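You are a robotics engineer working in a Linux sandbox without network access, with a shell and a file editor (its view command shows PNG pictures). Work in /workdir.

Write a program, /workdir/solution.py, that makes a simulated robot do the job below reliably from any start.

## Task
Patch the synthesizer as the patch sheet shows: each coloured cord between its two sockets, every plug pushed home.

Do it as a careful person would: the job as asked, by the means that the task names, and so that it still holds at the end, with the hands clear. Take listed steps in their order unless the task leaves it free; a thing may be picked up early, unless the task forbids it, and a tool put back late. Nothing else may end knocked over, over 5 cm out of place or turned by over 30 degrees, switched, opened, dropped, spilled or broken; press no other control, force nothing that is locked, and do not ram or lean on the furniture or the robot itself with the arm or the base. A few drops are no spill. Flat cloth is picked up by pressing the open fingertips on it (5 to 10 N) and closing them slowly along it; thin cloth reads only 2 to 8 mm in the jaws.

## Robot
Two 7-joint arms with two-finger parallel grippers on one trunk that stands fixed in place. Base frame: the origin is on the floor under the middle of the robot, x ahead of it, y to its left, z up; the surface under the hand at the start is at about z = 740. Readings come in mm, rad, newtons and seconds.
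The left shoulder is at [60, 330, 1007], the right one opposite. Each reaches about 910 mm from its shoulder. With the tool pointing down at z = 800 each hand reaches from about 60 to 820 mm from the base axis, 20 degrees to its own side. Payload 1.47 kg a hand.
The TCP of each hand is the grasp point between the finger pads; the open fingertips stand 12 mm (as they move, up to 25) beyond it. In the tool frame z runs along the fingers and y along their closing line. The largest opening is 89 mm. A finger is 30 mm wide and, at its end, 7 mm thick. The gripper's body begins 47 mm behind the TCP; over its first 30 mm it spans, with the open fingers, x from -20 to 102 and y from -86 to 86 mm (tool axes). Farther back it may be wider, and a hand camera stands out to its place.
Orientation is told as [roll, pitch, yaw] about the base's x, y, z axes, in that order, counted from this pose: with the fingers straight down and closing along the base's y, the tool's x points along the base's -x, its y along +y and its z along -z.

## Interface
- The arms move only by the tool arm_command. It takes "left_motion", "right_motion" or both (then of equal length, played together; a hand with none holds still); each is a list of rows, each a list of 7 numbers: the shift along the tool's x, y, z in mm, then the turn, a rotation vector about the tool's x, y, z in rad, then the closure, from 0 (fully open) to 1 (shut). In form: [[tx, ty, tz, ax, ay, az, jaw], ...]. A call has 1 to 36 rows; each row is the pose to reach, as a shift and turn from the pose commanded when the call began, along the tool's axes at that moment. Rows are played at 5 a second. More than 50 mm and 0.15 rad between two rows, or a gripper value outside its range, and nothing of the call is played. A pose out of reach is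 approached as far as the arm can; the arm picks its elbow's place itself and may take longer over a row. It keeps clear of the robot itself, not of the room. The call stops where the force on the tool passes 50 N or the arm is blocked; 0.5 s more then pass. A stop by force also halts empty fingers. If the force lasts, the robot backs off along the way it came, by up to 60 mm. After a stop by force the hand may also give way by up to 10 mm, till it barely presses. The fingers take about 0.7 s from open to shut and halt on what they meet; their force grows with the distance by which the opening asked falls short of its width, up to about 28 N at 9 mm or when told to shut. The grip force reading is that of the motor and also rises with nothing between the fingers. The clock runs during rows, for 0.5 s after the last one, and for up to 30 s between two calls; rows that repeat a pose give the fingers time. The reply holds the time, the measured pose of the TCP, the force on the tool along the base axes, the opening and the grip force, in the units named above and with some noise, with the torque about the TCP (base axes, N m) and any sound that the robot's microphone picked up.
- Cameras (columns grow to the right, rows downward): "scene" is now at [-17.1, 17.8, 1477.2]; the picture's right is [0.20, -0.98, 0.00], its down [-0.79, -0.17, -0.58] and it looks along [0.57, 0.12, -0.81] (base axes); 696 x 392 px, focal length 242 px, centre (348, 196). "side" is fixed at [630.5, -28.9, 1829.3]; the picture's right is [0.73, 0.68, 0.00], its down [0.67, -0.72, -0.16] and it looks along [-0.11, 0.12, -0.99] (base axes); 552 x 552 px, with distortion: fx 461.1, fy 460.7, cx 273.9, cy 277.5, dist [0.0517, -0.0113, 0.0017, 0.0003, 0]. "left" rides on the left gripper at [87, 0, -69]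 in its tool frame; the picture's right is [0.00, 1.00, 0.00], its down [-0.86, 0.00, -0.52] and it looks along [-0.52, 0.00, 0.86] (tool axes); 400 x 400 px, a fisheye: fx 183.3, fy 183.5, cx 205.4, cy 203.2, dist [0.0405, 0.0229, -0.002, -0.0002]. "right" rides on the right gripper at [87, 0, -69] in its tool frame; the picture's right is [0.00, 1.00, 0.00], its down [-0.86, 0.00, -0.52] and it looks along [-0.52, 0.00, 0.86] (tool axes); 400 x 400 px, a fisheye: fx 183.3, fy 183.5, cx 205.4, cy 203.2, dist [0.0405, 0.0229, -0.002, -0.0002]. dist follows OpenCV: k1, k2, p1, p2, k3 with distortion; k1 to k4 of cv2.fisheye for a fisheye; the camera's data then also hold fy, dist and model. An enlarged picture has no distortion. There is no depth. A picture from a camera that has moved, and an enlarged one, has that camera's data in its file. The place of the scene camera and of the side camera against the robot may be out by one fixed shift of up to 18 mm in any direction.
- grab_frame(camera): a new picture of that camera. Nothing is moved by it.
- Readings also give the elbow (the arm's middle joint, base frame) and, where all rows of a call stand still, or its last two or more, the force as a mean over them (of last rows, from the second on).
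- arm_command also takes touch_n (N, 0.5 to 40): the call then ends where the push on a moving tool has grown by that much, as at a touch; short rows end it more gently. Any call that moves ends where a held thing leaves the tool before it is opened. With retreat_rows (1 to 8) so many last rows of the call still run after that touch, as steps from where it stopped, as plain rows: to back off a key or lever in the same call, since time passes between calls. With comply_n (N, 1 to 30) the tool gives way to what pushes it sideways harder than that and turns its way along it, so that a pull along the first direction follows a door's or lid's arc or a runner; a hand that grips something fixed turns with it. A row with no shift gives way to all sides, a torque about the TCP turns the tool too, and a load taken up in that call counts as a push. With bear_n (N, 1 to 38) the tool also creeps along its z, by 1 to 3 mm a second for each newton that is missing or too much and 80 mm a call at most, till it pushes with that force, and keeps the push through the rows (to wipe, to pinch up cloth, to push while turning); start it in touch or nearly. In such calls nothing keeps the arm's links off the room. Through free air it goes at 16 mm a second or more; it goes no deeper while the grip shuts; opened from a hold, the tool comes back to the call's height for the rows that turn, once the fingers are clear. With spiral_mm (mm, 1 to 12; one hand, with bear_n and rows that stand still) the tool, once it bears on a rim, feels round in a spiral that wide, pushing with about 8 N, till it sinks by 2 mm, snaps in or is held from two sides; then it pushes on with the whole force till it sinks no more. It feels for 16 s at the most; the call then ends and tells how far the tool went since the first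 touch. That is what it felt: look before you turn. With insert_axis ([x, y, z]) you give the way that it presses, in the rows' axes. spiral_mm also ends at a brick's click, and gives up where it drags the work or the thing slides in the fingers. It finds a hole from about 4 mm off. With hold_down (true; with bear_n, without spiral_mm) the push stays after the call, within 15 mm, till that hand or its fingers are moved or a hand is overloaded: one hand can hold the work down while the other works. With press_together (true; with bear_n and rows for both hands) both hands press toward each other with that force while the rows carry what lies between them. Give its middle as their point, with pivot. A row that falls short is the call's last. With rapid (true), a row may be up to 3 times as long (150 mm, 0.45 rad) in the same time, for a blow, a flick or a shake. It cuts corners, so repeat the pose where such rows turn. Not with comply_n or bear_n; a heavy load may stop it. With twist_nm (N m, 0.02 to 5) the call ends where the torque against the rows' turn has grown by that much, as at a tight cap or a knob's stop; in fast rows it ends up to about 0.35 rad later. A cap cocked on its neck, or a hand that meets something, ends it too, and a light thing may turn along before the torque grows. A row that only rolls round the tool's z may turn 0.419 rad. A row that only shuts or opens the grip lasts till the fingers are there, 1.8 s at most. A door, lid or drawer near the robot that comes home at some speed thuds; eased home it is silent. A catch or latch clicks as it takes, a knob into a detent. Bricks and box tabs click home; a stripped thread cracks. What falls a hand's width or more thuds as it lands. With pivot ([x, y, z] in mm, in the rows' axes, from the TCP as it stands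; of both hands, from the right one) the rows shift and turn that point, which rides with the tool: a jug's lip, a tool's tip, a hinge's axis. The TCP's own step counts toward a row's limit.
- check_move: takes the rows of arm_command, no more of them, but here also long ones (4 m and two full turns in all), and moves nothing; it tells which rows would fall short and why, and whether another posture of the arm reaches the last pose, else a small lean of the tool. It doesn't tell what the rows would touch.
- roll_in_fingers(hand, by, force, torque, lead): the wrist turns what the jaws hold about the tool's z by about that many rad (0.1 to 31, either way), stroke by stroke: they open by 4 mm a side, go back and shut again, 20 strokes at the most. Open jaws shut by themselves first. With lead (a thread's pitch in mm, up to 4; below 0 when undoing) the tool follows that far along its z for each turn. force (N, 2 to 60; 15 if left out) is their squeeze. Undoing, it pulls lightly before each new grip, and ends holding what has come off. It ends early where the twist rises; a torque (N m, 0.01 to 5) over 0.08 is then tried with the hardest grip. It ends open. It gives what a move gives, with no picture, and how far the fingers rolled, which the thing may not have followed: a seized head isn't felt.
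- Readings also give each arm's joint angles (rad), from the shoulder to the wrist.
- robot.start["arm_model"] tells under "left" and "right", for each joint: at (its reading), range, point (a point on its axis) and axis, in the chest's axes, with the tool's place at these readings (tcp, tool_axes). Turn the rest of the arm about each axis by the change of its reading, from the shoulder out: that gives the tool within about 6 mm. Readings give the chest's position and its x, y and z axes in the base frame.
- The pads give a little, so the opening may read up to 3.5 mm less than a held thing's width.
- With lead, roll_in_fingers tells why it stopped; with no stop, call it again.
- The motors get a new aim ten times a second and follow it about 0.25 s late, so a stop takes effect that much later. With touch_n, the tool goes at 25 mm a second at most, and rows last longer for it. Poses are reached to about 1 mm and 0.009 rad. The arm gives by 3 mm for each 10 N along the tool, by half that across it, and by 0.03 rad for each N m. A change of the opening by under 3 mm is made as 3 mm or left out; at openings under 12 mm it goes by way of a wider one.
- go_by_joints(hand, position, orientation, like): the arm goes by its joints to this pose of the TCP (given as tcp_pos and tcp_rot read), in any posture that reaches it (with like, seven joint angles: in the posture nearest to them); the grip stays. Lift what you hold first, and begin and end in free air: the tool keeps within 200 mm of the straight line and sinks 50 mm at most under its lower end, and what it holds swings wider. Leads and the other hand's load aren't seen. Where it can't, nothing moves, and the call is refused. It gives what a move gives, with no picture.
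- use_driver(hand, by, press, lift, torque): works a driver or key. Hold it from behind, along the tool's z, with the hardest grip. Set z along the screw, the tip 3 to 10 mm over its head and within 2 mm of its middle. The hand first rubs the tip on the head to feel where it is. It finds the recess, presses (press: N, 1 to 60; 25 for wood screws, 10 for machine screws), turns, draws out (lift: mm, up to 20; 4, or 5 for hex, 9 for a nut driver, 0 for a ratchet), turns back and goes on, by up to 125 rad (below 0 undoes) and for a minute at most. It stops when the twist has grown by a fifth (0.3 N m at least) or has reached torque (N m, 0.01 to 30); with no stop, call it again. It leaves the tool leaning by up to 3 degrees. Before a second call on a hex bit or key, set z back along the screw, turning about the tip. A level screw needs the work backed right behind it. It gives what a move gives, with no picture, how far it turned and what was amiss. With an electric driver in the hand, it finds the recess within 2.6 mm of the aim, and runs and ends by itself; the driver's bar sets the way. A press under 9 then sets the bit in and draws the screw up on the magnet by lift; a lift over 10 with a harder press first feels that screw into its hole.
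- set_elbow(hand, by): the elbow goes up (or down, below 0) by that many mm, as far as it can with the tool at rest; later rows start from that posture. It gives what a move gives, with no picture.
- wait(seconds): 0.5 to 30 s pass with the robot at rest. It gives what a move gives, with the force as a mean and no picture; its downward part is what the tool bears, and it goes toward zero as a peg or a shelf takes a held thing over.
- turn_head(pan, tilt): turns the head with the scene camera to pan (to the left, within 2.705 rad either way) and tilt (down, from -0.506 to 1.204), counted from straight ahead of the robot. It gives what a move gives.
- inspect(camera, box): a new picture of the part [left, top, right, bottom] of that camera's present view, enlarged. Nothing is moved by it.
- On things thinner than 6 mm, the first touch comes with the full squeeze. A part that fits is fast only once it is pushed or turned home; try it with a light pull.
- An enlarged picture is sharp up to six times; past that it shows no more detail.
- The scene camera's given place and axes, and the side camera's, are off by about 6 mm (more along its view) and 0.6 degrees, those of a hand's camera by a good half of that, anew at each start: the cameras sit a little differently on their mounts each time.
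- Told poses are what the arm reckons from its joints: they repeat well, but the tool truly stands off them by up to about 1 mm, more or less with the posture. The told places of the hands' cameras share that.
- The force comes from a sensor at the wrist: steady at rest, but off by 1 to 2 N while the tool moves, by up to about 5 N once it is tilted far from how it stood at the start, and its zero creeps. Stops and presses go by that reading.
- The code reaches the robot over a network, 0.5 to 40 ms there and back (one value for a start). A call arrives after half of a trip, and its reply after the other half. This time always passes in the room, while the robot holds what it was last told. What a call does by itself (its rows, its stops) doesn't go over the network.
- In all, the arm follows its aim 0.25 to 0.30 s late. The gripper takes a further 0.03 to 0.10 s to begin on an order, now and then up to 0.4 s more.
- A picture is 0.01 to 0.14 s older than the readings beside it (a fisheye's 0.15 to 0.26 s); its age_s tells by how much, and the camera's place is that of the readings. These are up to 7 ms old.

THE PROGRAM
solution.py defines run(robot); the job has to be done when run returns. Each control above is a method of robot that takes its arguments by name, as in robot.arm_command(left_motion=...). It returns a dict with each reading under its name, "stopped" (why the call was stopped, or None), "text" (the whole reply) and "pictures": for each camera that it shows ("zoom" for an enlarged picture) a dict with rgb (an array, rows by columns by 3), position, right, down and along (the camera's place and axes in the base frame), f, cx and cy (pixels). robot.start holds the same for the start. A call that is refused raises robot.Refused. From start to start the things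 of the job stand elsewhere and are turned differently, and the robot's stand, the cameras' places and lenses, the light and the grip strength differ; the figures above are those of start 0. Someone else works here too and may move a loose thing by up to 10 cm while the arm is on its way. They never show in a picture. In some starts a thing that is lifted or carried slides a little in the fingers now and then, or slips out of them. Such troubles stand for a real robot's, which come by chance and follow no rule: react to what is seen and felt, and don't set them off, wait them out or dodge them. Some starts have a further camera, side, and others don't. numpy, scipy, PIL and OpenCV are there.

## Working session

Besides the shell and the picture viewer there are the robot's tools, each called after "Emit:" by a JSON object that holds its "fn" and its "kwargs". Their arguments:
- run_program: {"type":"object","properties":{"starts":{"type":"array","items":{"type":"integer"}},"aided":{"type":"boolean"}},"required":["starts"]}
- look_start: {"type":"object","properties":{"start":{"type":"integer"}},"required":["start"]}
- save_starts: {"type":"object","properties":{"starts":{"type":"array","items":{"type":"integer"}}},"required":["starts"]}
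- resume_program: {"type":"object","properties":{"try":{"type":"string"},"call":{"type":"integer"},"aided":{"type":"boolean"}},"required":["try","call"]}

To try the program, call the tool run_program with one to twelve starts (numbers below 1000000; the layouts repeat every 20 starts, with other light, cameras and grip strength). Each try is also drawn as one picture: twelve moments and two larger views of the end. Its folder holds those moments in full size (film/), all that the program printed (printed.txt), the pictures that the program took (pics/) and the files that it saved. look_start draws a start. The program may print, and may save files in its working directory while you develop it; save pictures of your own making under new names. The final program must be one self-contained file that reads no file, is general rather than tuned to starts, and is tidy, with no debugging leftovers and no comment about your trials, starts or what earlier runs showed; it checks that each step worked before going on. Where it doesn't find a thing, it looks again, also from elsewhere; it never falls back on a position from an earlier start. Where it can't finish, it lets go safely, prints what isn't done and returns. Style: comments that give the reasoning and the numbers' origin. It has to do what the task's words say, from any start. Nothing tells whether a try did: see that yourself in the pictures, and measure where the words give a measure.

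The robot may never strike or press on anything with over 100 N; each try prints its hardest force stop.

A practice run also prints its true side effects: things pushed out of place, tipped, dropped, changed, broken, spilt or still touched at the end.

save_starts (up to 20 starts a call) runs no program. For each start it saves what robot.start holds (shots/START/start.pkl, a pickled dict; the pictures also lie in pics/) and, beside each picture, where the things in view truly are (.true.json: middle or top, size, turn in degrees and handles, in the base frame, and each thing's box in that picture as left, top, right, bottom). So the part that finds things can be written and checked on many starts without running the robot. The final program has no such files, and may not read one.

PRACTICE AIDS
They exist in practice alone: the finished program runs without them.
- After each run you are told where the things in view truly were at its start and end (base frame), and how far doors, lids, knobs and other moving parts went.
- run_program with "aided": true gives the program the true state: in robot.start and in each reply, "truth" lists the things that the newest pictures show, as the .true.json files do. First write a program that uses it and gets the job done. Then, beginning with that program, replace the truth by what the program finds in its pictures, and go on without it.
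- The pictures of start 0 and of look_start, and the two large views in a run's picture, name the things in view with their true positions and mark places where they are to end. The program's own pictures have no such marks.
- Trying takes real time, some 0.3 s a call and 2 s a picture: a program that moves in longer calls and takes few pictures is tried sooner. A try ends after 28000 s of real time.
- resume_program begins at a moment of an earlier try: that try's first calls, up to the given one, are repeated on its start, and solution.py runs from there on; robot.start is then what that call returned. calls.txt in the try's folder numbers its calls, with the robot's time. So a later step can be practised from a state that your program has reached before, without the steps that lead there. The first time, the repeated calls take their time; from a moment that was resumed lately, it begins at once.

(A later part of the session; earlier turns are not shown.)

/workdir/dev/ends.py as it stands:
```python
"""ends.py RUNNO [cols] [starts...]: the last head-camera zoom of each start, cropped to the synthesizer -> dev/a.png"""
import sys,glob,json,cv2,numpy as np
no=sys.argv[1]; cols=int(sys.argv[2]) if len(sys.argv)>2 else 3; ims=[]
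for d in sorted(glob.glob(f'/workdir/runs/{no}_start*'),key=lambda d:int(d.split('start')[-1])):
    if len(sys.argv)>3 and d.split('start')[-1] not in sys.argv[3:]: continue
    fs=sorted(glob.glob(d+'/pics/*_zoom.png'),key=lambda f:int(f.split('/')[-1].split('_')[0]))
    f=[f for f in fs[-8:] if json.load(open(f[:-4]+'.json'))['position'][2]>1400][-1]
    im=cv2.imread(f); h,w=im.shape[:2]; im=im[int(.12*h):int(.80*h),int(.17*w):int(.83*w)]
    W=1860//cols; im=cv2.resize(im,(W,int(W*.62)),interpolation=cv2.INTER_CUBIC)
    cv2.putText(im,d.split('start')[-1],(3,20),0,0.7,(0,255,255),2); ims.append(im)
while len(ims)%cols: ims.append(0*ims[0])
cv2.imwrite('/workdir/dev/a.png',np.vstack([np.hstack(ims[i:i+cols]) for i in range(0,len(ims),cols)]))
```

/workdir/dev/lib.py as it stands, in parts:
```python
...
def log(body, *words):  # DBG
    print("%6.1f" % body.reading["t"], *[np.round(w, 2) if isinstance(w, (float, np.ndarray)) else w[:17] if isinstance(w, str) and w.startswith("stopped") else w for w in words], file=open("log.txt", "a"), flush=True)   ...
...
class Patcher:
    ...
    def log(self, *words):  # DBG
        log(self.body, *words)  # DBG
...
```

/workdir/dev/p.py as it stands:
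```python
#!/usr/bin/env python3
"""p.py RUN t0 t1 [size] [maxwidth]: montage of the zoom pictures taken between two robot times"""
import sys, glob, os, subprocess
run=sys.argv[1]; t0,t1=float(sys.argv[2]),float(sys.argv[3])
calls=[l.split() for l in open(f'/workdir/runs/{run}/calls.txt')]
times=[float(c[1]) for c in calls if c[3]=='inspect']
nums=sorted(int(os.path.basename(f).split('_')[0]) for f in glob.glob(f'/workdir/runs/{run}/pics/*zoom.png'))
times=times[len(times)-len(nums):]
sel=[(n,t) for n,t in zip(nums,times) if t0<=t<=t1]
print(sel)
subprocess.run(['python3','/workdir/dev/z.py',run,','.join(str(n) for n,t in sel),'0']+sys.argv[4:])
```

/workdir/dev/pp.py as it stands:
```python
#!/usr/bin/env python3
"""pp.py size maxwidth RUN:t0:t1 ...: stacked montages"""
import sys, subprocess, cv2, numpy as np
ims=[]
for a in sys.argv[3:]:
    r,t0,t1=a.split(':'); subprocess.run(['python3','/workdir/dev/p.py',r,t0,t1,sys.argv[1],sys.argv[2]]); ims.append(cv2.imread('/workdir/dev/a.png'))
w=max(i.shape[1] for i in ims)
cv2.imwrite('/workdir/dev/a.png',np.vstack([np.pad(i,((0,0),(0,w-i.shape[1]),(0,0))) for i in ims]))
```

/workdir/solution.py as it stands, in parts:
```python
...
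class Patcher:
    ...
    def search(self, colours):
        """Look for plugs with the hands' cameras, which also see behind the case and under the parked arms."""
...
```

Emit:
{"fn": "run_program", "kwargs": {"starts": [112,113,115,116,117,118,121,124,128,134,149,179]}}

```text
start 112: the program ran to its end; ended at 1688 s after 875 calls; force stops 0; side effects: none; picture: runs/062_start112/film.png
truly, at the start (base frame, mm): white patch cord middle [627.0, -232.0, 743.0]; white patch plug middle [522.0, -223.0, 747.0], turned -83.0 degrees; white patch plug middle [527.0, -263.0, 747.0], turned -83.0 degrees; red patch cord middle [571.0, 180.0, 743.0]; red patch plug middle [473.0, 145.0, 747.0], turned -59.0 degrees; red patch plug middle [493.0, 111.0, 747.0], turned -59.0 degrees; yellow patch cord middle [730.0, -453.0, 743.0]; yellow patch plug middle [628.0, -430.0, 747.0], turned -92.0 degrees; yellow patch plug middle [627.0, -469.0, 747.0], turned -92.0 degrees; blue patch cord middle [756.0, 176.0, 743.0]; blue patch plug middle [670.0, 192.0, 747.0], turned -86.0 degrees; blue patch plug middle [673.0, 152.0, 747.0], turned -86.0 degrees; green patch cord middle [764.0, 376.0, 743.0]; green patch plug middle [684.0, 443.0, 747.0], turned -119.0 degrees; green patch plug middle [665.0, 409.0, 747.0], turned -119.0 degrees; orange patch cord middle [618.0, -346.0, 743.0]
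truly, at the end (base frame, mm): white patch cord middle [674.0, 36.0, 825.0]; white patch plug middle [644.0, 77.0, 795.0], turned 99.0 degrees; white patch plug middle [646.0, 31.0, 795.0], turned 29.0 degrees; red patch cord middle [608.0, -1.0, 833.0]; red patch plug middle [609.0, 29.0, 795.0], turned 91.0 degrees; red patch plug middle [649.0, -15.0, 795.0], turned 5.0 degrees; yellow patch cord middle [607.0, -36.0, 883.0]; yellow patch plug middle [573.0, 27.0, 795.0], turned 154.0 degrees; yellow patch plug middle [654.0, -107.0, 795.0], turned 27.0 degrees; blue patch cord middle [608.0, -47.0, 851.0]; blue patch plug middle [575.0, -19.0, 795.0], turned 67.0 degrees; blue patch plug middle [651.0, -61.0, 795.0], turned 63.0 degrees; green patch cord middle [593.0, -136.0, 850.0]; green patch plug middle [578.0, -65.0, 795.0], turned 174.0 degrees; green patch plug middle [656.0, -153.0, 795.0], turned 27.0 degrees; orange patch cord middle [637.0, -136.0, 841.0]
All 7 cords are patched.

start 113: the program ran to its end; ended at 1958 s after 1086 calls; force stops 0; side effects: none; picture: runs/062_start113/film.png
truly, at the start (base frame, mm): white patch cord middle [610.0, -214.0, 743.0]; white patch plug middle [507.0, -194.0, 747.0], turned -90.0 degrees; white patch plug middle [507.0, -234.0, 747.0], turned -90.0 degrees; red patch cord middle [718.0, 232.0, 747.0]; red patch plug middle [632.0, 284.0, 747.0], turned 53.0 degrees; red patch plug middle [619.0, 246.0, 748.0], turned 87.0 degrees; yellow patch cord middle [575.0, -369.0, 743.0]; yellow patch plug middle [471.0, -371.0, 747.0], turned -78.0 degrees; yellow patch plug middle [479.0, -410.0, 747.0], turned -78.0 degrees; blue patch cord middle [551.0, 185.0, 743.0];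 blue patch plug middle [483.0, 264.0, 747.0], turned -128.0 degrees; blue patch plug middle [458.0, 233.0, 747.0], turned -128.0 degrees; green patch cord middle [653.0, 517.0, 743.0]; green patch plug middle [549.0, 511.0, 747.0], turned -75.0 degrees; green patch plug middle [559.0, 473.0, 747.0], turned -75.0 degrees; orange patch cord middle [624.0, -314.0, 743.0]
truly, at the end (base frame, mm): white patch cord middle [512.0, 123.0, 856.0]; white patch plug middle [534.0, 60.0, 795.0], turned -85.0 degrees; white patch plug middle [534.0, 106.0, 795.0], turned 72.0 degrees; red patch cord middle [485.0, 43.0, 849.0]; red patch plug middle [533.0, 14.0, 795.0], turned -107.0 degrees; red patch plug middle [497.0, 60.0, 795.0], turned -105.0 degrees; yellow patch cord middle [465.0, -28.0, 853.0]; yellow patch plug middle [460.0, 61.0, 795.0], turned -176.0 degrees; yellow patch plug middle [532.0, -78.0, 795.0], turned -49.0 degrees; blue patch cord middle [455.0, -32.0, 853.0]; blue patch plug middle [533.0, -32.0, 795.0], turned 52.0 degrees; blue patch plug middle [459.0, 15.0, 795.0], turned 52.0 degrees; green patch cord middle [528.0, -57.0, 838.0]; green patch plug middle [459.0, -31.0, 795.0], turned -69.0 degrees; green patch plug middle [532.0, -124.0, 795.0], turned 105.0 degrees; orange patch cord middle [507.0, -82.0, 826.0]
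Trying again: the left hand holds 2.7 mm, not the yellow plug's 14.0
The yellow plug is not in its socket.
All 7 cords are patched.

start 115: the program ran to its end; ended at 1829 s after 1002 calls; force stops 1, the hardest at 50 N; side effects: none; picture: runs/062_start115/film.png
truly, at the start (base frame, mm): white patch cord middle [661.0, -303.0, 743.0]; white patch plug middle [557.0, -287.0, 747.0], turned -87.0 degrees; white patch plug middle [559.0, -327.0, 747.0], turned -87.0 degrees; red patch cord middle [723.0, 234.0, 743.0]; red patch plug middle [619.0, 222.0, 747.0], turned -72.0 degrees; red patch plug middle [631.0, 184.0, 747.0], turned -72.0 degrees; yellow patch cord middle [691.0, -544.0, 743.0]; yellow patch plug middle [615.0, -472.0, 747.0], turned -123.0 degrees; yellow patch plug middle [593.0, -506.0, 747.0], turned -123.0 degrees; blue patch cord middle [584.0, 155.0, 743.0]; blue patch plug middle [483.0, 180.0, 747.0], turned -93.0 degrees; blue patch plug middle [481.0, 140.0, 747.0], turned -93.0 degrees; green patch cord middle [521.0, 353.0, 743.0]; green patch plug middle [429.0, 401.0, 747.0], turned -106.0 degrees; green patch plug middle [418.0, 363.0, 747.0], turned -106.0 degrees; orange patch cord middle [620.0, -398.0, 743.0]
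truly, at the end (base frame, mm): white patch cord middle [587.0, 288.0, 831.0]; white patch plug middle [633.0, 235.0, 795.0], turned -4.0 degrees; white patch plug middle [617.0, 278.0, 795.0], turned 14.0 degrees; red patch cord middle [628.0, 177.0, 835.0]; red patch plug middle [599.0, 222.0, 795.0], turned 120.0 degrees; red patch plug middle [650.0, 192.0, 795.0], turned 59.0 degrees; yellow patch cord middle [595.0, 132.0, 859.0]; yellow patch plug middle [683.0, 106.0, 795.0], turned 13.0 degrees; yellow patch plug middle [564.0, 208.0, 795.0], turned 153.0 degrees; blue patch cord middle [636.0, 120.0, 821.0]; blue patch plug middle [666.0, 149.0, 795.0], turned 60.0 degrees; blue patch plug middle [581.0, 165.0, 795.0], turned 97.0 degrees; green patch cord middle [628.0, 57.0, 841.0]; green patch plug middle [597.0, 122.0, 795.0], turned 110.0 degrees; green patch plug middle [699.0, 63.0, 795.0], turned 171.0 degrees; orange patch cord middle [643.0, 121.0, 861.0]
Trying again: the left hand is caught in a cord
While clearing the hands: the left arm was stopped (stopped (left hand): the arm was blocked; the commanded pose is now the measured one)
All 7 cords are patched.

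start 116: the program ran to its end; ended at 1956 s after 1114 calls; force stops 0; side effects: none; picture: runs/062_start116/film.png
truly, at the start (base frame, mm): white patch cord middle [683.0, -231.0, 743.0]; white patch plug middle [579.0, -220.0, 747.0], turned -85.0 degrees; white patch plug middle [583.0, -260.0, 747.0], turned -85.0 degrees; red patch cord middle [555.0, 203.0, 743.0]; red patch plug middle [467.0, 213.0, 747.0], turned -108.0 degrees; red patch plug middle [455.0, 176.0, 747.0], turned -108.0 degrees; yellow patch cord middle [615.0, -473.0, 743.0]; yellow patch plug middle [536.0, -404.0, 747.0], turned -120.0 degrees; yellow patch plug middle [516.0, -439.0, 747.0], turned -120.0 degrees; blue patch cord middle [699.0, 151.0, 743.0]; blue patch plug middle [609.0, 205.0, 747.0], turned -110.0 degrees; blue patch plug middle [596.0, 167.0, 747.0], turned -110.0 degrees; green patch cord middle [573.0, 399.0, 743.0]; green patch plug middle [490.0, 463.0, 747.0], turned -116.0 degrees; green patch plug middle [473.0, 427.0, 747.0], turned -116.0 degrees; orange patch cord middle [639.0, -304.0, 743.0]
truly, at the end (base frame, mm): white patch cord middle [604.0, 98.0, 828.0]; white patch plug middle [592.0, 39.0, 795.0], turned 1.0 degrees; white patch plug middle [584.0, 84.0, 795.0], turned 64.0 degrees; red patch cord middle [546.0, -3.0, 823.0]; red patch plug middle [555.0, 32.0, 795.0], turned 20.0 degrees; red patch plug middle [600.0, -6.0, 795.0], turned 145.0 degrees; yellow patch cord middle [531.0, -57.0, 845.0]; yellow patch plug middle [616.0, -97.0, 795.0], turned 51.0 degrees; yellow patch plug middle [519.0, 26.0, 795.0], turned 153.0 degrees; blue patch cord middle [565.0, 12.0, 840.0]; blue patch plug middle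 [527.0, -19.0, 795.0], turned -5.0 degrees; blue patch plug middle [608.0, -52.0, 795.0], turned 106.0 degrees; green patch cord middle [600.0, -70.0, 838.0]; green patch plug middle [535.0, -65.0, 795.0], turned 14.0 degrees; green patch plug middle [624.0, -142.0, 795.0], turned 98.0 degrees; orange patch cord middle [556.0, -94.0, 823.0]
All 7 cords are patched.

start 117: the program ran to its end; ended at 2031 s after 1158 calls; force stops 0; side effects: none; picture: runs/062_start117/film.png
truly, at the start (base frame, mm): white patch cord middle [755.0, -257.0, 743.0]; white patch plug middle [653.0, -233.0, 747.0], turned -91.0 degrees; white patch plug middle [651.0, -273.0, 747.0], turned -92.0 degrees; red patch cord middle [733.0, 239.0, 743.0]; red patch plug middle [633.0, 268.0, 747.0], turned -95.0 degrees; red patch plug middle [629.0, 228.0, 747.0], turned -95.0 degrees; yellow patch cord middle [795.0, -417.0, 743.0]; yellow patch plug middle [691.0, -426.0, 747.0], turned -74.0 degrees; yellow patch plug middle [702.0, -464.0, 747.0], turned -74.0 degrees; blue patch cord middle [726.0, 175.0, 743.0]; blue patch plug middle [623.0, 195.0, 747.0], turned -90.0 degrees; blue patch plug middle [623.0, 155.0, 747.0], turned -90.0 degrees; green patch cord middle [608.0, 349.0, 743.0]; green patch plug middle [518.0, 312.0, 747.0], turned -71.0 degrees; green patch plug middle [531.0, 275.0, 747.0], turned -71.0 degrees; orange patch cord middle [731.0, -331.0, 743.0]
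truly, at the end (base frame, mm): white patch cord middle [681.0, 74.0, 818.0]; white patch plug middle [703.0, 21.0, 795.0], turned -29.0 degrees; white patch plug middle [718.0, 64.0, 795.0], turned 107.0 degrees; red patch cord middle [640.0, -4.0, 825.0]; red patch plug middle [688.0, -23.0, 795.0], turned 104.0 degrees; red patch plug middle [668.0, 33.0, 795.0], turned 83.0 degrees; yellow patch cord middle [615.0, -43.0, 844.0]; yellow patch plug middle [633.0, 45.0, 795.0], turned 135.0 degrees; yellow patch plug middle [658.0, -110.0, 795.0], turned 123.0 degrees; blue patch cord middle [616.0, -60.0, 834.0]; blue patch plug middle [618.0, 1.0, 795.0], turned 129.0 degrees; blue patch plug middle [673.0, -66.0, 795.0], turned 14.0 degrees; green patch cord middle [599.0, -118.0, 852.0]; green patch plug middle [643.0, -153.0, 795.0], turned 180.0 degrees; green patch plug middle [603.0, -42.0, 795.0], turned 87.0 degrees; orange patch cord middle [574.0, -142.0, 862.0]
All 7 cords are patched.

start 118: the program ran to its end; ended at 1691 s after 915 calls; force stops 0; side effects: none; picture: runs/062_start118/film.png
truly, at the start (base frame, mm): white patch cord middle [725.0, -266.0, 743.0]; white patch plug middle [624.0, -240.0, 747.0], turned -93.0 degrees; white patch plug middle [622.0, -280.0, 747.0], turned -93.0 degrees; red patch cord middle [743.0, 265.0, 743.0]; red patch plug middle [640.0, 282.0, 747.0], turned -88.0 degrees; red patch plug middle [641.0, 242.0, 747.0], turned -88.0 degrees; yellow patch cord middle [551.0, -350.0, 743.0]; yellow patch plug middle [453.0, -314.0, 747.0], turned -100.0 degrees; yellow patch plug middle [447.0, -353.0, 747.0], turned -100.0 degrees; blue patch cord middle [635.0, 225.0, 743.0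]; blue patch plug middle [535.0, 193.0, 747.0], turned -61.0 degrees; blue patch plug middle [555.0, 158.0, 747.0], turned -61.0 degrees; green patch cord middle [769.0, 443.0, 743.0]; green patch plug middle [664.0, 447.0, 747.0], turned -80.0 degrees; green patch plug middle [671.0, 407.0, 747.0], turned -80.0 degrees; orange patch cord middle [575.0, -277.0, 743.0]
truly, at the end (base frame, mm): white patch cord middle [648.0, 83.0, 819.0]; white patch plug middle [668.0, 19.0, 795.0], turned -23.0 degrees; white patch plug middle [672.0, 65.0, 795.0], turned 94.0 degrees; red patch cord middle [624.0, -7.0, 848.0]; red patch plug middle [631.0, 22.0, 795.0], turned 71.0 degrees; red patch plug middle [664.0, -27.0, 795.0], turned 6.0 degrees; yellow patch cord middle [601.0, -58.0, 870.0]; yellow patch plug middle [594.0, 25.0, 795.0], turned 136.0 degrees; yellow patch plug middle [656.0, -118.0, 795.0], turned 52.0 degrees; blue patch cord middle [625.0, -65.0, 819.0]; blue patch plug middle [590.0, -20.0, 795.0], turned 110.0 degrees; blue patch plug middle [660.0, -72.0, 795.0], turned 103.0 degrees; green patch cord middle [591.0, -132.0, 870.0]; green patch plug middle [586.0, -66.0, 795.0], turned 109.0 degrees; green patch plug middle [653.0, -164.0, 795.0], turned -8.0 degrees; orange patch cord middle [567.0, -141.0, 854.0]
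All 7 cords are patched.

start 121: the program ran to its end; ended at 1808 s after 982 calls; force stops 0; side effects: none; picture: runs/062_start121/film.png
truly, at the start (base frame, mm): white patch cord middle [508.0, -161.0, 743.0]; white patch plug middle [424.0, -96.0, 747.0], turned -101.0 degrees; white patch plug middle [417.0, -135.0, 747.0], turned -101.0 degrees; red patch cord middle [533.0, 328.0, 743.0]; red patch plug middle [433.0, 301.0, 747.0], turned -63.0 degrees; red patch plug middle [451.0, 265.0, 747.0], turned -63.0 degrees; yellow patch cord middle [684.0, -439.0, 743.0]; yellow patch plug middle [580.0, -424.0, 747.0], turned -87.0 degrees; yellow patch plug middle [582.0, -464.0, 747.0], turned -88.0 degrees; blue patch cord middle [512.0, 139.0, 743.0]; blue patch plug middle [409.0, 159.0, 747.0], turned -90.0 degrees; blue patch plug middle [409.0, 119.0, 747.0], turned -90.0 degrees; green patch cord middle [697.0, 505.0, 743.0]; green patch plug middle [598.0, 470.0, 747.0], turned -59.0 degrees; green patch plug middle [619.0, 435.0, 747.0], turned -59.0 degrees; orange patch cord middle [530.0, -365.0, 743.0]
truly, at the end (base frame, mm): white patch cord middle [555.0, 65.0, 820.0]; white patch plug middle [594.0, 80.0, 795.0], turned 115.0 degrees; white patch plug middle [602.0, 34.0, 795.0], turned -75.0 degrees; red patch cord middle [573.0, 51.0, 831.0]; red patch plug middle [565.0, 28.0, 795.0], turned 27.0 degrees; red patch plug middle [609.0, -11.0, 795.0], turned 6.0 degrees; yellow patch cord middle [551.0, -42.0, 871.0]; yellow patch plug middle [529.0, 22.0, 795.0], turned 94.0 degrees; yellow patch plug middle [624.0, -102.0, 795.0], turned 156.0 degrees; blue patch cord middle [553.0, -49.0, 851.0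]; blue patch plug middle [617.0, -57.0, 795.0], turned -24.0 degrees; blue patch plug middle [536.0, -23.0, 795.0], turned 171.0 degrees; green patch cord middle [563.0, -131.0, 868.0]; green patch plug middle [544.0, -69.0, 795.0], turned 90.0 degrees; green patch plug middle [632.0, -147.0, 795.0], turned 65.0 degrees; orange patch cord middle [633.0, -125.0, 832.0]
All 7 cords are patched.

start 124: the program ran to its end; ended at 1855 s after 952 calls; force stops 0; side effects: none; picture: runs/062_start124/film.png
truly, at the start (base frame, mm): white patch cord middle [636.0, -229.0, 743.0]; white patch plug middle [539.0, -190.0, 747.0], turned -100.0 degrees; white patch plug middle [531.0, -230.0, 747.0], turned -101.0 degrees; red patch cord middle [610.0, 316.0, 743.0]; red patch plug middle [506.0, 325.0, 747.0], turned -84.0 degrees; red patch plug middle [511.0, 284.0, 747.0], turned -83.0 degrees; yellow patch cord middle [637.0, -467.0, 743.0]; yellow patch plug middle [563.0, -394.0, 747.0], turned -124.0 degrees; yellow patch plug middle [541.0, -427.0, 747.0], turned -124.0 degrees; blue patch cord middle [487.0, 123.0, 743.0]; blue patch plug middle [402.0, 125.0, 747.0], turned -106.0 degrees; blue patch plug middle [391.0, 87.0, 747.0], turned -106.0 degrees; green patch cord middle [502.0, 393.0, 743.0]; green patch plug middle [399.0, 412.0, 747.0], turned -89.0 degrees; green patch plug middle [400.0, 372.0, 747.0], turned -89.0 degrees; orange patch cord middle [711.0, -338.0, 743.0]
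truly, at the end (base frame, mm): white patch cord middle [532.0, 121.0, 824.0]; white patch plug middle [578.0, 74.0, 795.0], turned -7.0 degrees; white patch plug middle [570.0, 119.0, 795.0], turned 93.0 degrees; red patch cord middle [553.0, 29.0, 818.0]; red patch plug middle [542.0, 67.0, 795.0], turned 92.0 degrees; red patch plug middle [587.0, 28.0, 795.0], turned 89.0 degrees; yellow patch cord middle [522.0, -9.0, 869.0]; yellow patch plug middle [603.0, -62.0, 795.0], turned 24.0 degrees; yellow patch plug middle [506.0, 60.0, 795.0], turned 114.0 degrees; blue patch cord middle [530.0, -15.0, 848.0]; blue patch plug middle [514.0, 15.0, 795.0], turned -57.0 degrees; blue patch plug middle [595.0, -17.0, 795.0], turned 158.0 degrees; green patch cord middle [548.0, -93.0, 851.0]; green patch plug middle [612.0, -107.0, 795.0], turned -155.0 degrees; green patch plug middle [522.0, -30.0, 795.0], turned 106.0 degrees; orange patch cord middle [535.0, -111.0, 824.0]
All 7 cords are patched.

start 128: the program ran to its end; ended at 3868 s after 2397 calls; force stops 0; side effects: none; picture: runs/062_start128/film.png
truly, at the start (base frame, mm): white patch cord middle [617.0, -249.0, 743.0]; white patch plug middle [523.0, -293.0, 747.0], turned -53.0 degrees; white patch plug middle [546.0, -325.0, 747.0], turned -54.0 degrees; red patch cord middle [804.0, 197.0, 743.0]; red patch plug middle [703.0, 224.0, 747.0], turned -93.0 degrees; red patch plug middle [701.0, 184.0, 747.0], turned -94.0 degrees; yellow patch cord middle [810.0, -484.0, 743.0]; yellow patch plug middle [716.0, -438.0, 747.0], turned -105.0 degrees; yellow patch plug middle [706.0, -476.0, 747.0], turned -105.0 degrees; blue patch cord middle [681.0, 92.0, 743.0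]; blue patch plug middle [602.0, 161.0, 747.0], turned -120.0 degrees; blue patch plug middle [582.0, 127.0, 747.0], turned -120.0 degrees; green patch cord middle [616.0, 400.0, 743.0]; green patch plug middle [512.0, 411.0, 747.0], turned -84.0 degrees; green patch plug middle [516.0, 371.0, 747.0], turned -84.0 degrees; orange patch cord middle [692.0, -417.0, 743.0]
truly, at the end (base frame, mm): white patch cord middle [596.0, 37.0, 831.0]; white patch plug middle [631.0, 42.0, 795.0], turned -122.0 degrees; white patch plug middle [630.0, -4.0, 795.0], turned 146.0 degrees; red patch cord middle [607.0, 22.0, 847.0]; red patch plug middle [593.0, -3.0, 795.0], turned 3.0 degrees; red patch plug middle [629.0, -50.0, 795.0], turned 33.0 degrees; yellow patch cord middle [609.0, -55.0, 868.0]; yellow patch plug middle [626.0, -142.0, 795.0], turned -137.0 degrees; yellow patch plug middle [556.0, -3.0, 795.0], turned 143.0 degrees; blue patch cord middle [571.0, -107.0, 834.0]; blue patch plug middle [555.0, -48.0, 795.0], turned 64.0 degrees; blue patch plug middle [627.0, -96.0, 795.0], turned 69.0 degrees; green patch cord middle [609.0, -129.0, 836.0]; green patch plug middle [625.0, -188.0, 795.0], turned -31.0 degrees; green patch plug middle [553.0, -94.0, 795.0], turned 55.0 degrees; orange patch cord middle [540.0, -162.0, 846.0]
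Trying again: the right arm found no way (it found no way there; nothing moved)
Trying again: the right hand holds 0.0 mm, not the white plug's 6.4
Trying again: the yellow plug did not go home
All 7 cords are patched.

start 134: the program ran to its end; ended at 2230 s after 1340 calls; force stops 0; side effects: none; picture: runs/062_start134/film.png
truly, at the start (base frame, mm): white patch cord middle [841.0, -217.0, 743.0]; white patch plug middle [740.0, -189.0, 747.0], turned -94.0 degrees; white patch plug middle [737.0, -228.0, 747.0], turned -95.0 degrees; red patch cord middle [752.0, 314.0, 743.0]; red patch plug middle [649.0, 332.0, 747.0], turned -88.0 degrees; red patch plug middle [650.0, 292.0, 747.0], turned -89.0 degrees; yellow patch cord middle [747.0, -327.0, 743.0]; yellow patch plug middle [648.0, -359.0, 747.0], turned -61.0 degrees; yellow patch plug middle [668.0, -394.0, 747.0], turned -61.0 degrees; blue patch cord middle [692.0, 238.0, 743.0]; blue patch plug middle [587.0, 252.0, 747.0], turned -78.0 degrees; blue patch plug middle [595.0, 213.0, 747.0], turned -78.0 degrees; green patch cord middle [820.0, 486.0, 743.0]; green patch plug middle [716.0, 488.0, 747.0], turned -80.0 degrees; green patch plug middle [723.0, 449.0, 747.0], turned -80.0 degrees; orange patch cord middle [671.0, -214.0, 743.0]
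truly, at the end (base frame, mm): white patch cord middle [660.0, 132.0, 816.0]; white patch plug middle [647.0, 127.0, 795.0], turned 157.0 degrees; white patch plug middle [642.0, 81.0, 795.0], turned 88.0 degrees; red patch cord middle [573.0, 63.0, 821.0]; red patch plug middle [636.0, 36.0, 795.0], turned 37.0 degrees; red patch plug middle [605.0, 86.0, 795.0], turned 27.0 degrees; yellow patch cord middle [600.0, 25.0, 845.0]; yellow patch plug middle [568.0, 90.0, 795.0], turned 142.0 degrees; yellow patch plug middle [625.0, -56.0, 795.0], turned 114.0 degrees; blue patch cord middle [561.0, 18.0, 846.0]; blue patch plug middle [563.0, 45.0, 795.0], turned 31.0 degrees; blue patch plug middle [630.0, -10.0, 795.0], turned 24.0 degrees; green patch cord middle [615.0, -27.0, 834.0]; green patch plug middle [557.0, -1.0, 795.0], turned 161.0 degrees; green patch plug middle [619.0, -101.0, 795.0], turned 63.0 degrees; orange patch cord middle [534.0, -69.0, 844.0]
All 7 cords are patched.

start 149: the program ran to its end; ended at 1763 s after 943 calls; force stops 0; side effects: none; picture: runs/062_start149/film.png
truly, at the start (base frame, mm): white patch cord middle [751.0, -315.0, 743.0]; white patch plug middle [656.0, -271.0, 747.0], turned -104.0 degrees; white patch plug middle [647.0, -310.0, 747.0], turned -104.0 degrees; red patch cord middle [662.0, 195.0, 743.0]; red patch plug middle [562.0, 227.0, 747.0], turned -96.0 degrees; red patch plug middle [557.0, 187.0, 747.0], turned -96.0 degrees; yellow patch cord middle [809.0, -527.0, 743.0]; yellow patch plug middle [710.0, -493.0, 747.0], turned -99.0 degrees; yellow patch plug middle [704.0, -532.0, 747.0], turned -99.0 degrees; blue patch cord middle [798.0, 130.0, 743.0];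 blue patch plug middle [695.0, 148.0, 747.0], turned -89.0 degrees; blue patch plug middle [695.0, 108.0, 747.0], turned -89.0 degrees; green patch cord middle [689.0, 350.0, 743.0]; green patch plug middle [612.0, 420.0, 747.0], turned -121.0 degrees; green patch plug middle [591.0, 385.0, 747.0], turned -121.0 degrees; orange patch cord middle [642.0, -349.0, 743.0]
truly, at the end (base frame, mm): white patch cord middle [658.0, 28.0, 814.0]; white patch plug middle [694.0, -13.0, 795.0], turned 42.0 degrees; white patch plug middle [700.0, 33.0, 795.0], turned 42.0 degrees; red patch cord middle [650.0, -33.0, 845.0]; red patch plug middle [658.0, -8.0, 795.0], turned 90.0 degrees; red patch plug middle [688.0, -59.0, 795.0], turned 8.0 degrees; yellow patch cord middle [623.0, -90.0, 828.0]; yellow patch plug middle [621.0, -3.0, 795.0], turned 155.0 degrees; yellow patch plug middle [676.0, -150.0, 795.0], turned 157.0 degrees; blue patch cord middle [661.0, -32.0, 841.0]; blue patch plug middle [615.0, -49.0, 795.0], turned -9.0 degrees; blue patch plug middle [682.0, -104.0, 795.0], turned 61.0 degrees; green patch cord middle [671.0, -138.0, 829.0]; green patch plug middle [609.0, -94.0, 795.0], turned 92.0 degrees; green patch plug middle [670.0, -196.0, 795.0], turned 56.0 degrees; orange patch cord middle [598.0, -151.0, 839.0]
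All 7 cords are patched.

start 179: the program ran to its end; ended at 2003 s after 1102 calls; force stops 0; side effects: none; picture: runs/062_start179/film.png
truly, at the start (base frame, mm): white patch cord middle [761.0, -357.0, 743.0]; white patch plug middle [658.0, -342.0, 747.0], turned -87.0 degrees; white patch plug middle [659.0, -381.0, 747.0], turned -87.0 degrees; red patch cord middle [602.0, 94.0, 743.0]; red patch plug middle [505.0, 132.0, 747.0], turned -100.0 degrees; red patch plug middle [498.0, 93.0, 747.0], turned -100.0 degrees; yellow patch cord middle [793.0, -482.0, 743.0]; yellow patch plug middle [693.0, -510.0, 747.0], turned -64.0 degrees; yellow patch plug middle [711.0, -545.0, 747.0], turned -64.0 degrees; blue patch cord middle [596.0, -47.0, 743.0]; blue patch plug middle [508.0, 8.0, 747.0], turned -109.0 degrees; blue patch plug middle [492.0, -28.0, 747.0], turned -113.0 degrees; green patch cord middle [608.0, 325.0, 743.0]; green patch plug middle [505.0, 343.0, 747.0], turned -88.0 degrees; green patch plug middle [506.0, 303.0, 747.0], turned -88.0 degrees; orange patch cord middle [607.0, -399.0, 743.0]
truly, at the end (base frame, mm): white patch cord middle [690.0, -80.0, 854.0]; white patch plug middle [681.0, -24.0, 795.0], turned -128.0 degrees; white patch plug middle [697.0, -67.0, 795.0], turned 136.0 degrees; red patch cord middle [680.0, -56.0, 833.0]; red patch plug middle [662.0, -80.0, 795.0], turned 11.0 degrees; red patch plug middle [712.0, -111.0, 795.0], turned 28.0 degrees; yellow patch cord middle [673.0, -154.0, 880.0]; yellow patch plug middle [627.0, -92.0, 795.0], turned 173.0 degrees; yellow patch plug middle [743.0, -197.0, 795.0], turned 55.0 degrees; blue patch cord middle [673.0,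 -162.0, 871.0]; blue patch plug middle [728.0, -154.0, 795.0], turned -116.0 degrees; blue patch plug middle [643.0, -136.0, 795.0], turned 104.0 degrees; green patch cord middle [702.0, -212.0, 869.0]; green patch plug middle [759.0, -241.0, 795.0], turned -164.0 degrees; green patch plug middle [658.0, -179.0, 795.0], turned 63.0 degrees; orange patch cord middle [669.0, -242.0, 861.0]
Trying again: the blue plug could not be carried off
All 7 cords are patched.
```

```bash
cd /workdir; grep -h " panel " runs/*_start{15,35,55,75}/log.txt 2>/dev/null | cut -c1-60; python3 dev/ends.py 062 3; cp dev/a.png dev/a1.png; head -3 runs/062_start115/calls.txt | cut -c1-300; wc -l runs/062_start115/calls.txt; grep -n -i -E "blocked|limit" runs/062_start115/calls.txt | cut -c1-250 | head
```

```text
  28.2 panel [576.5  -98.06 790.  ] 0.23 [18, 18, 18, 18, 18
  28.8 panel [577.52 -99.22 790.  ] 0.2 [18, 18, 18, 18, 18]
  26.6 panel [576.58 -98.96 790.  ] 0.21 [18, 18, 18, 18, 18
  28.5 panel [576.09 -97.66 790.  ] 0.22 [18, 18, 18, 18, 17
1 3.3 s go_by_joints
2 6.4 s go_by_joints
3 7.5 s turn_head
1002 runs/062_start115/calls.txt
```

View /workdir/runs/062_start115/film.png

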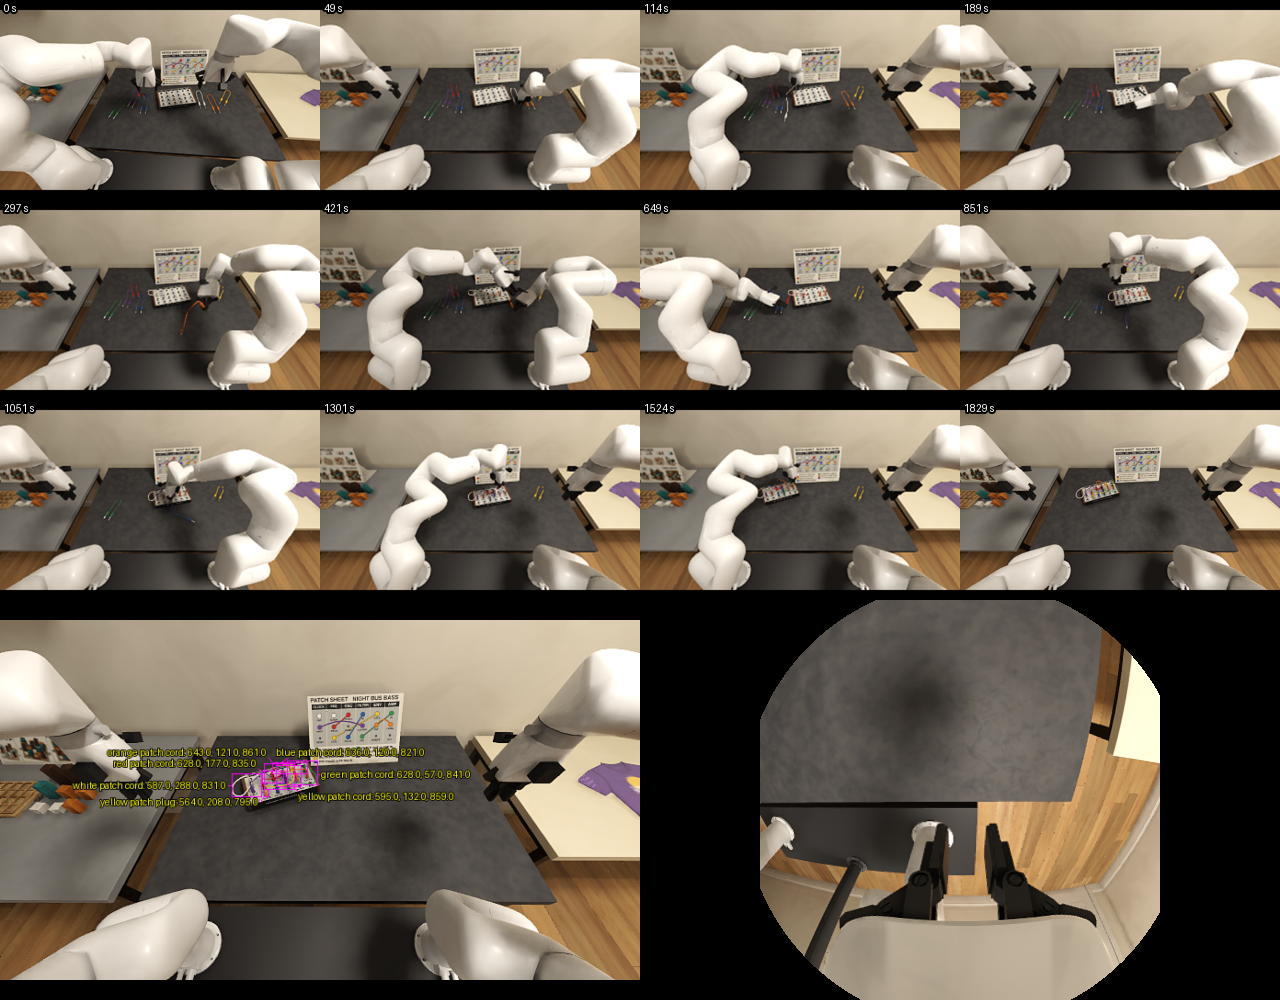

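View /workdir/dev/a1.png

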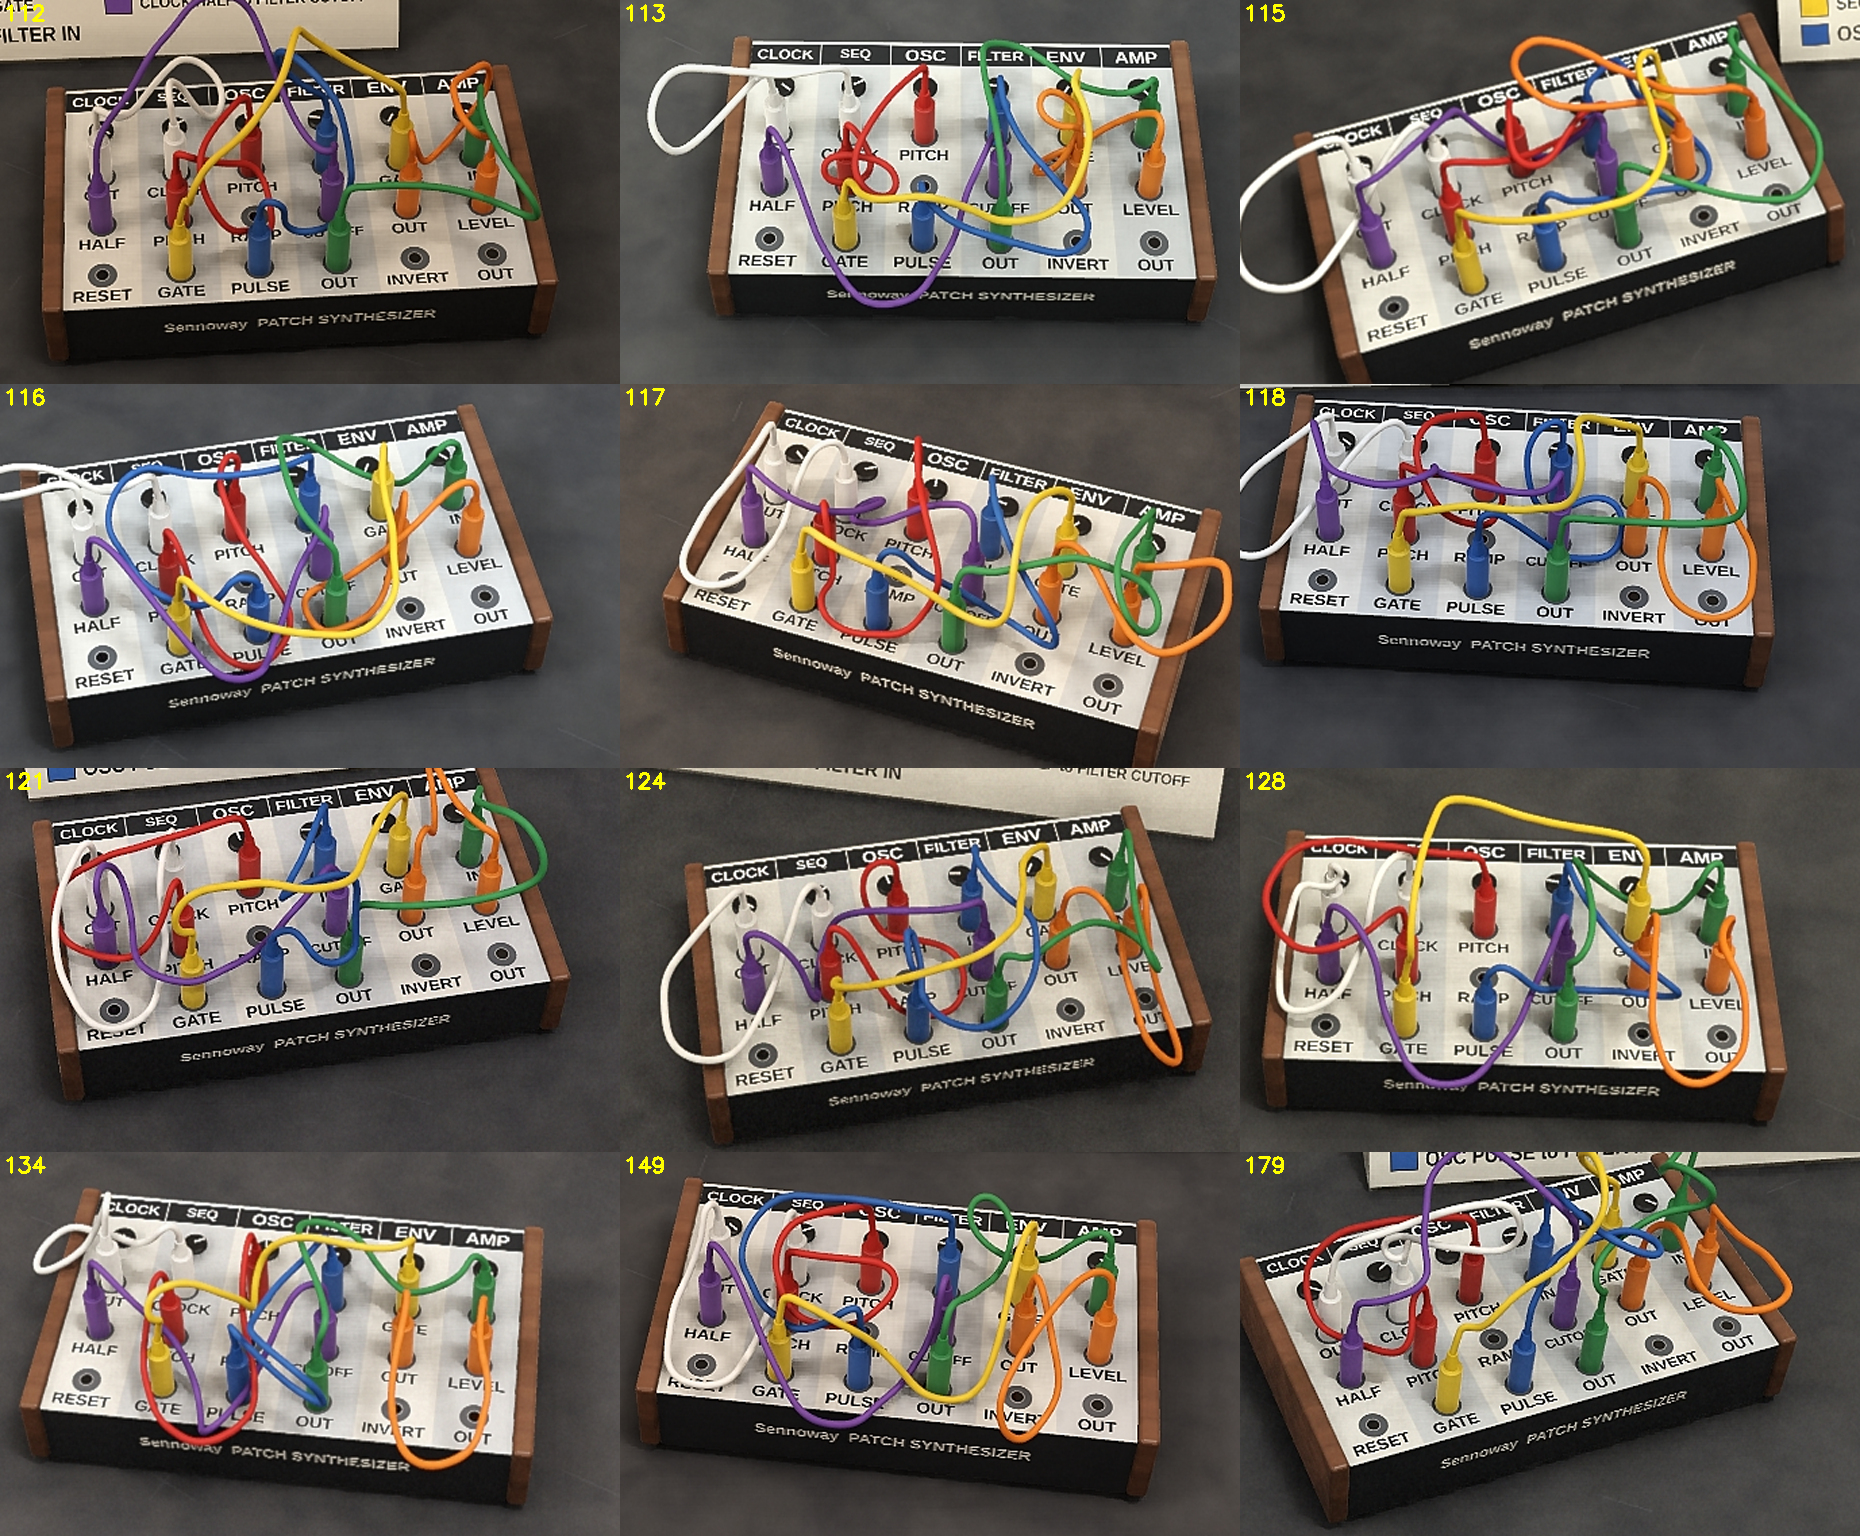

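```bash
cd /workdir; cmp solution.py runs/062_start115/solution.py && cmp solution.py dev/final_062.py && echo "solution.py is the file that was run"
python3 - <<'EOF'
import glob,re,numpy as np
# end places (true) of the white plug in socket (0,0) and the green plug in socket (0,5)
end={112:((644,77),(656,-153)),113:((534,106),(532,-124)),115:((617,278),(699,63)),116:((584,84),(624,-142)),117:((718,64),(643,-153)),118:((672,65),(653,-164)),121:((594,80),(632,-147)),124:((570,119),(612,-107)),128:((631,42),(625,-188)),134:((647,127),(619,-101)),149:((700,33),(670,-196)),179:((681,-24),(759,-241))}
for s,(a,b) in end.items():
    a,b=np.array(a,float),np.array(b,float); left=(a-b)/np.linalg.norm(a-b); back=np.array([left[1],-left[0]]); mid=(a+b)/2-37*back; yaw=np.arctan2(back[1],back[0])
    st=[]
    for f in glob.glob('/workdir/runs/0[3-6]*_start*/log.txt'):
        if int(f.split('start')[1].split('/')[0])%20==s%20:
            m=re.search(r' panel \[\s*(\S+)\s+(\S+)\s+\S+\s*\] (\S+)',open(f).read())
            if m: st.append([float(x) for x in m.groups()])
    st=np.median(st,0); print(s,'shift %.0f mm, turn %.0f deg'%(np.linalg.norm(mid-st[:2]),np.degrees(yaw-st[2])))
EOF
awk '$2>1295 && $2<1470' runs/062_start115/calls.txt | awk '{if($4!=p){if(p)print a" - "l" "p" x"n; a=$1"@"$2; n=0}; p=$4; l=$1"@"$2; n++} END{print a" - "l" "p" x"n}'; ls runs/062_start115/film; python3 dev/pp.py 420 1700 062_start115:1290:1450
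```

```text
solution.py is the file that was run
112 shift 0 mm, turn -0 deg
113 shift 3 mm, turn -1 deg
115 shift 261 mm, turn 9 deg
116 shift 1 mm, turn -0 deg
117 shift 0 mm, turn 0 deg
118 shift 1 mm, turn 0 deg
121 shift 1 mm, turn 0 deg
124 shift 0 mm, turn -0 deg
128 shift 8 mm, turn 1 deg
134 shift 1 mm, turn -0 deg
149 shift 0 mm, turn -0 deg
179 shift 3 mm, turn 3 deg
693@1297.7 - 706@1326.7 arm_command x14
707@1328.3 - 707@1328.3 go_by_joints x1
708@1329.1 - 711@1334.4 arm_command x4
712@1337.1 - 712@1337.1 go_by_joints x1
713@1337.1 - 719@1339.3 inspect x7
720@1342.3 - 720@1342.3 go_by_joints x1
721@1344.0 - 721@1344.0 arm_command x1
722@1344.0 - 722@1344.0 inspect x1
723@1345.4 - 723@1345.4 arm_command x1
724@1345.4 - 724@1345.4 inspect x1
725@1348.8 - 729@1373.2 arm_command x5
730@1376.4 - 730@1376.4 go_by_joints x1
731@1379.0 - 731@1379.0 arm_command x1
732@1379.0 - 732@1379.0 inspect x1
733@1381.0 - 736@1384.6 arm_command x4
737@1387.1 - 737@1387.1 go_by_joints x1
738@1398.3 - 739@1409.8 arm_command x2
740@1410.8 - 740@1410.8 wait x1
741@1410.8 - 742@1411.3 inspect x2
743@1412.7 - 743@1412.7 arm_command x1
744@1412.8 - 744@1412.8 inspect x1
745@1414.1 - 784@1461.9 arm_command x40
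00_0s.png
01_49s.png
02_114s.png
03_189s.png
04_297s.png
05_421s.png
06_649s.png
07_851s.png
08_1051s.png
09_1301s.png
10_1524s.png
11_1829s.png
[(769, 1337.1), (770, 1337.5), (771, 1338.7), (772, 1338.8), (773, 1339.0), (774, 1339.2), (775, 1339.3), (778, 1344.0), (780, 1345.4), (789, 1379.0), (798, 1410.8), (799, 1411.3), (801, 1412.8)]
```

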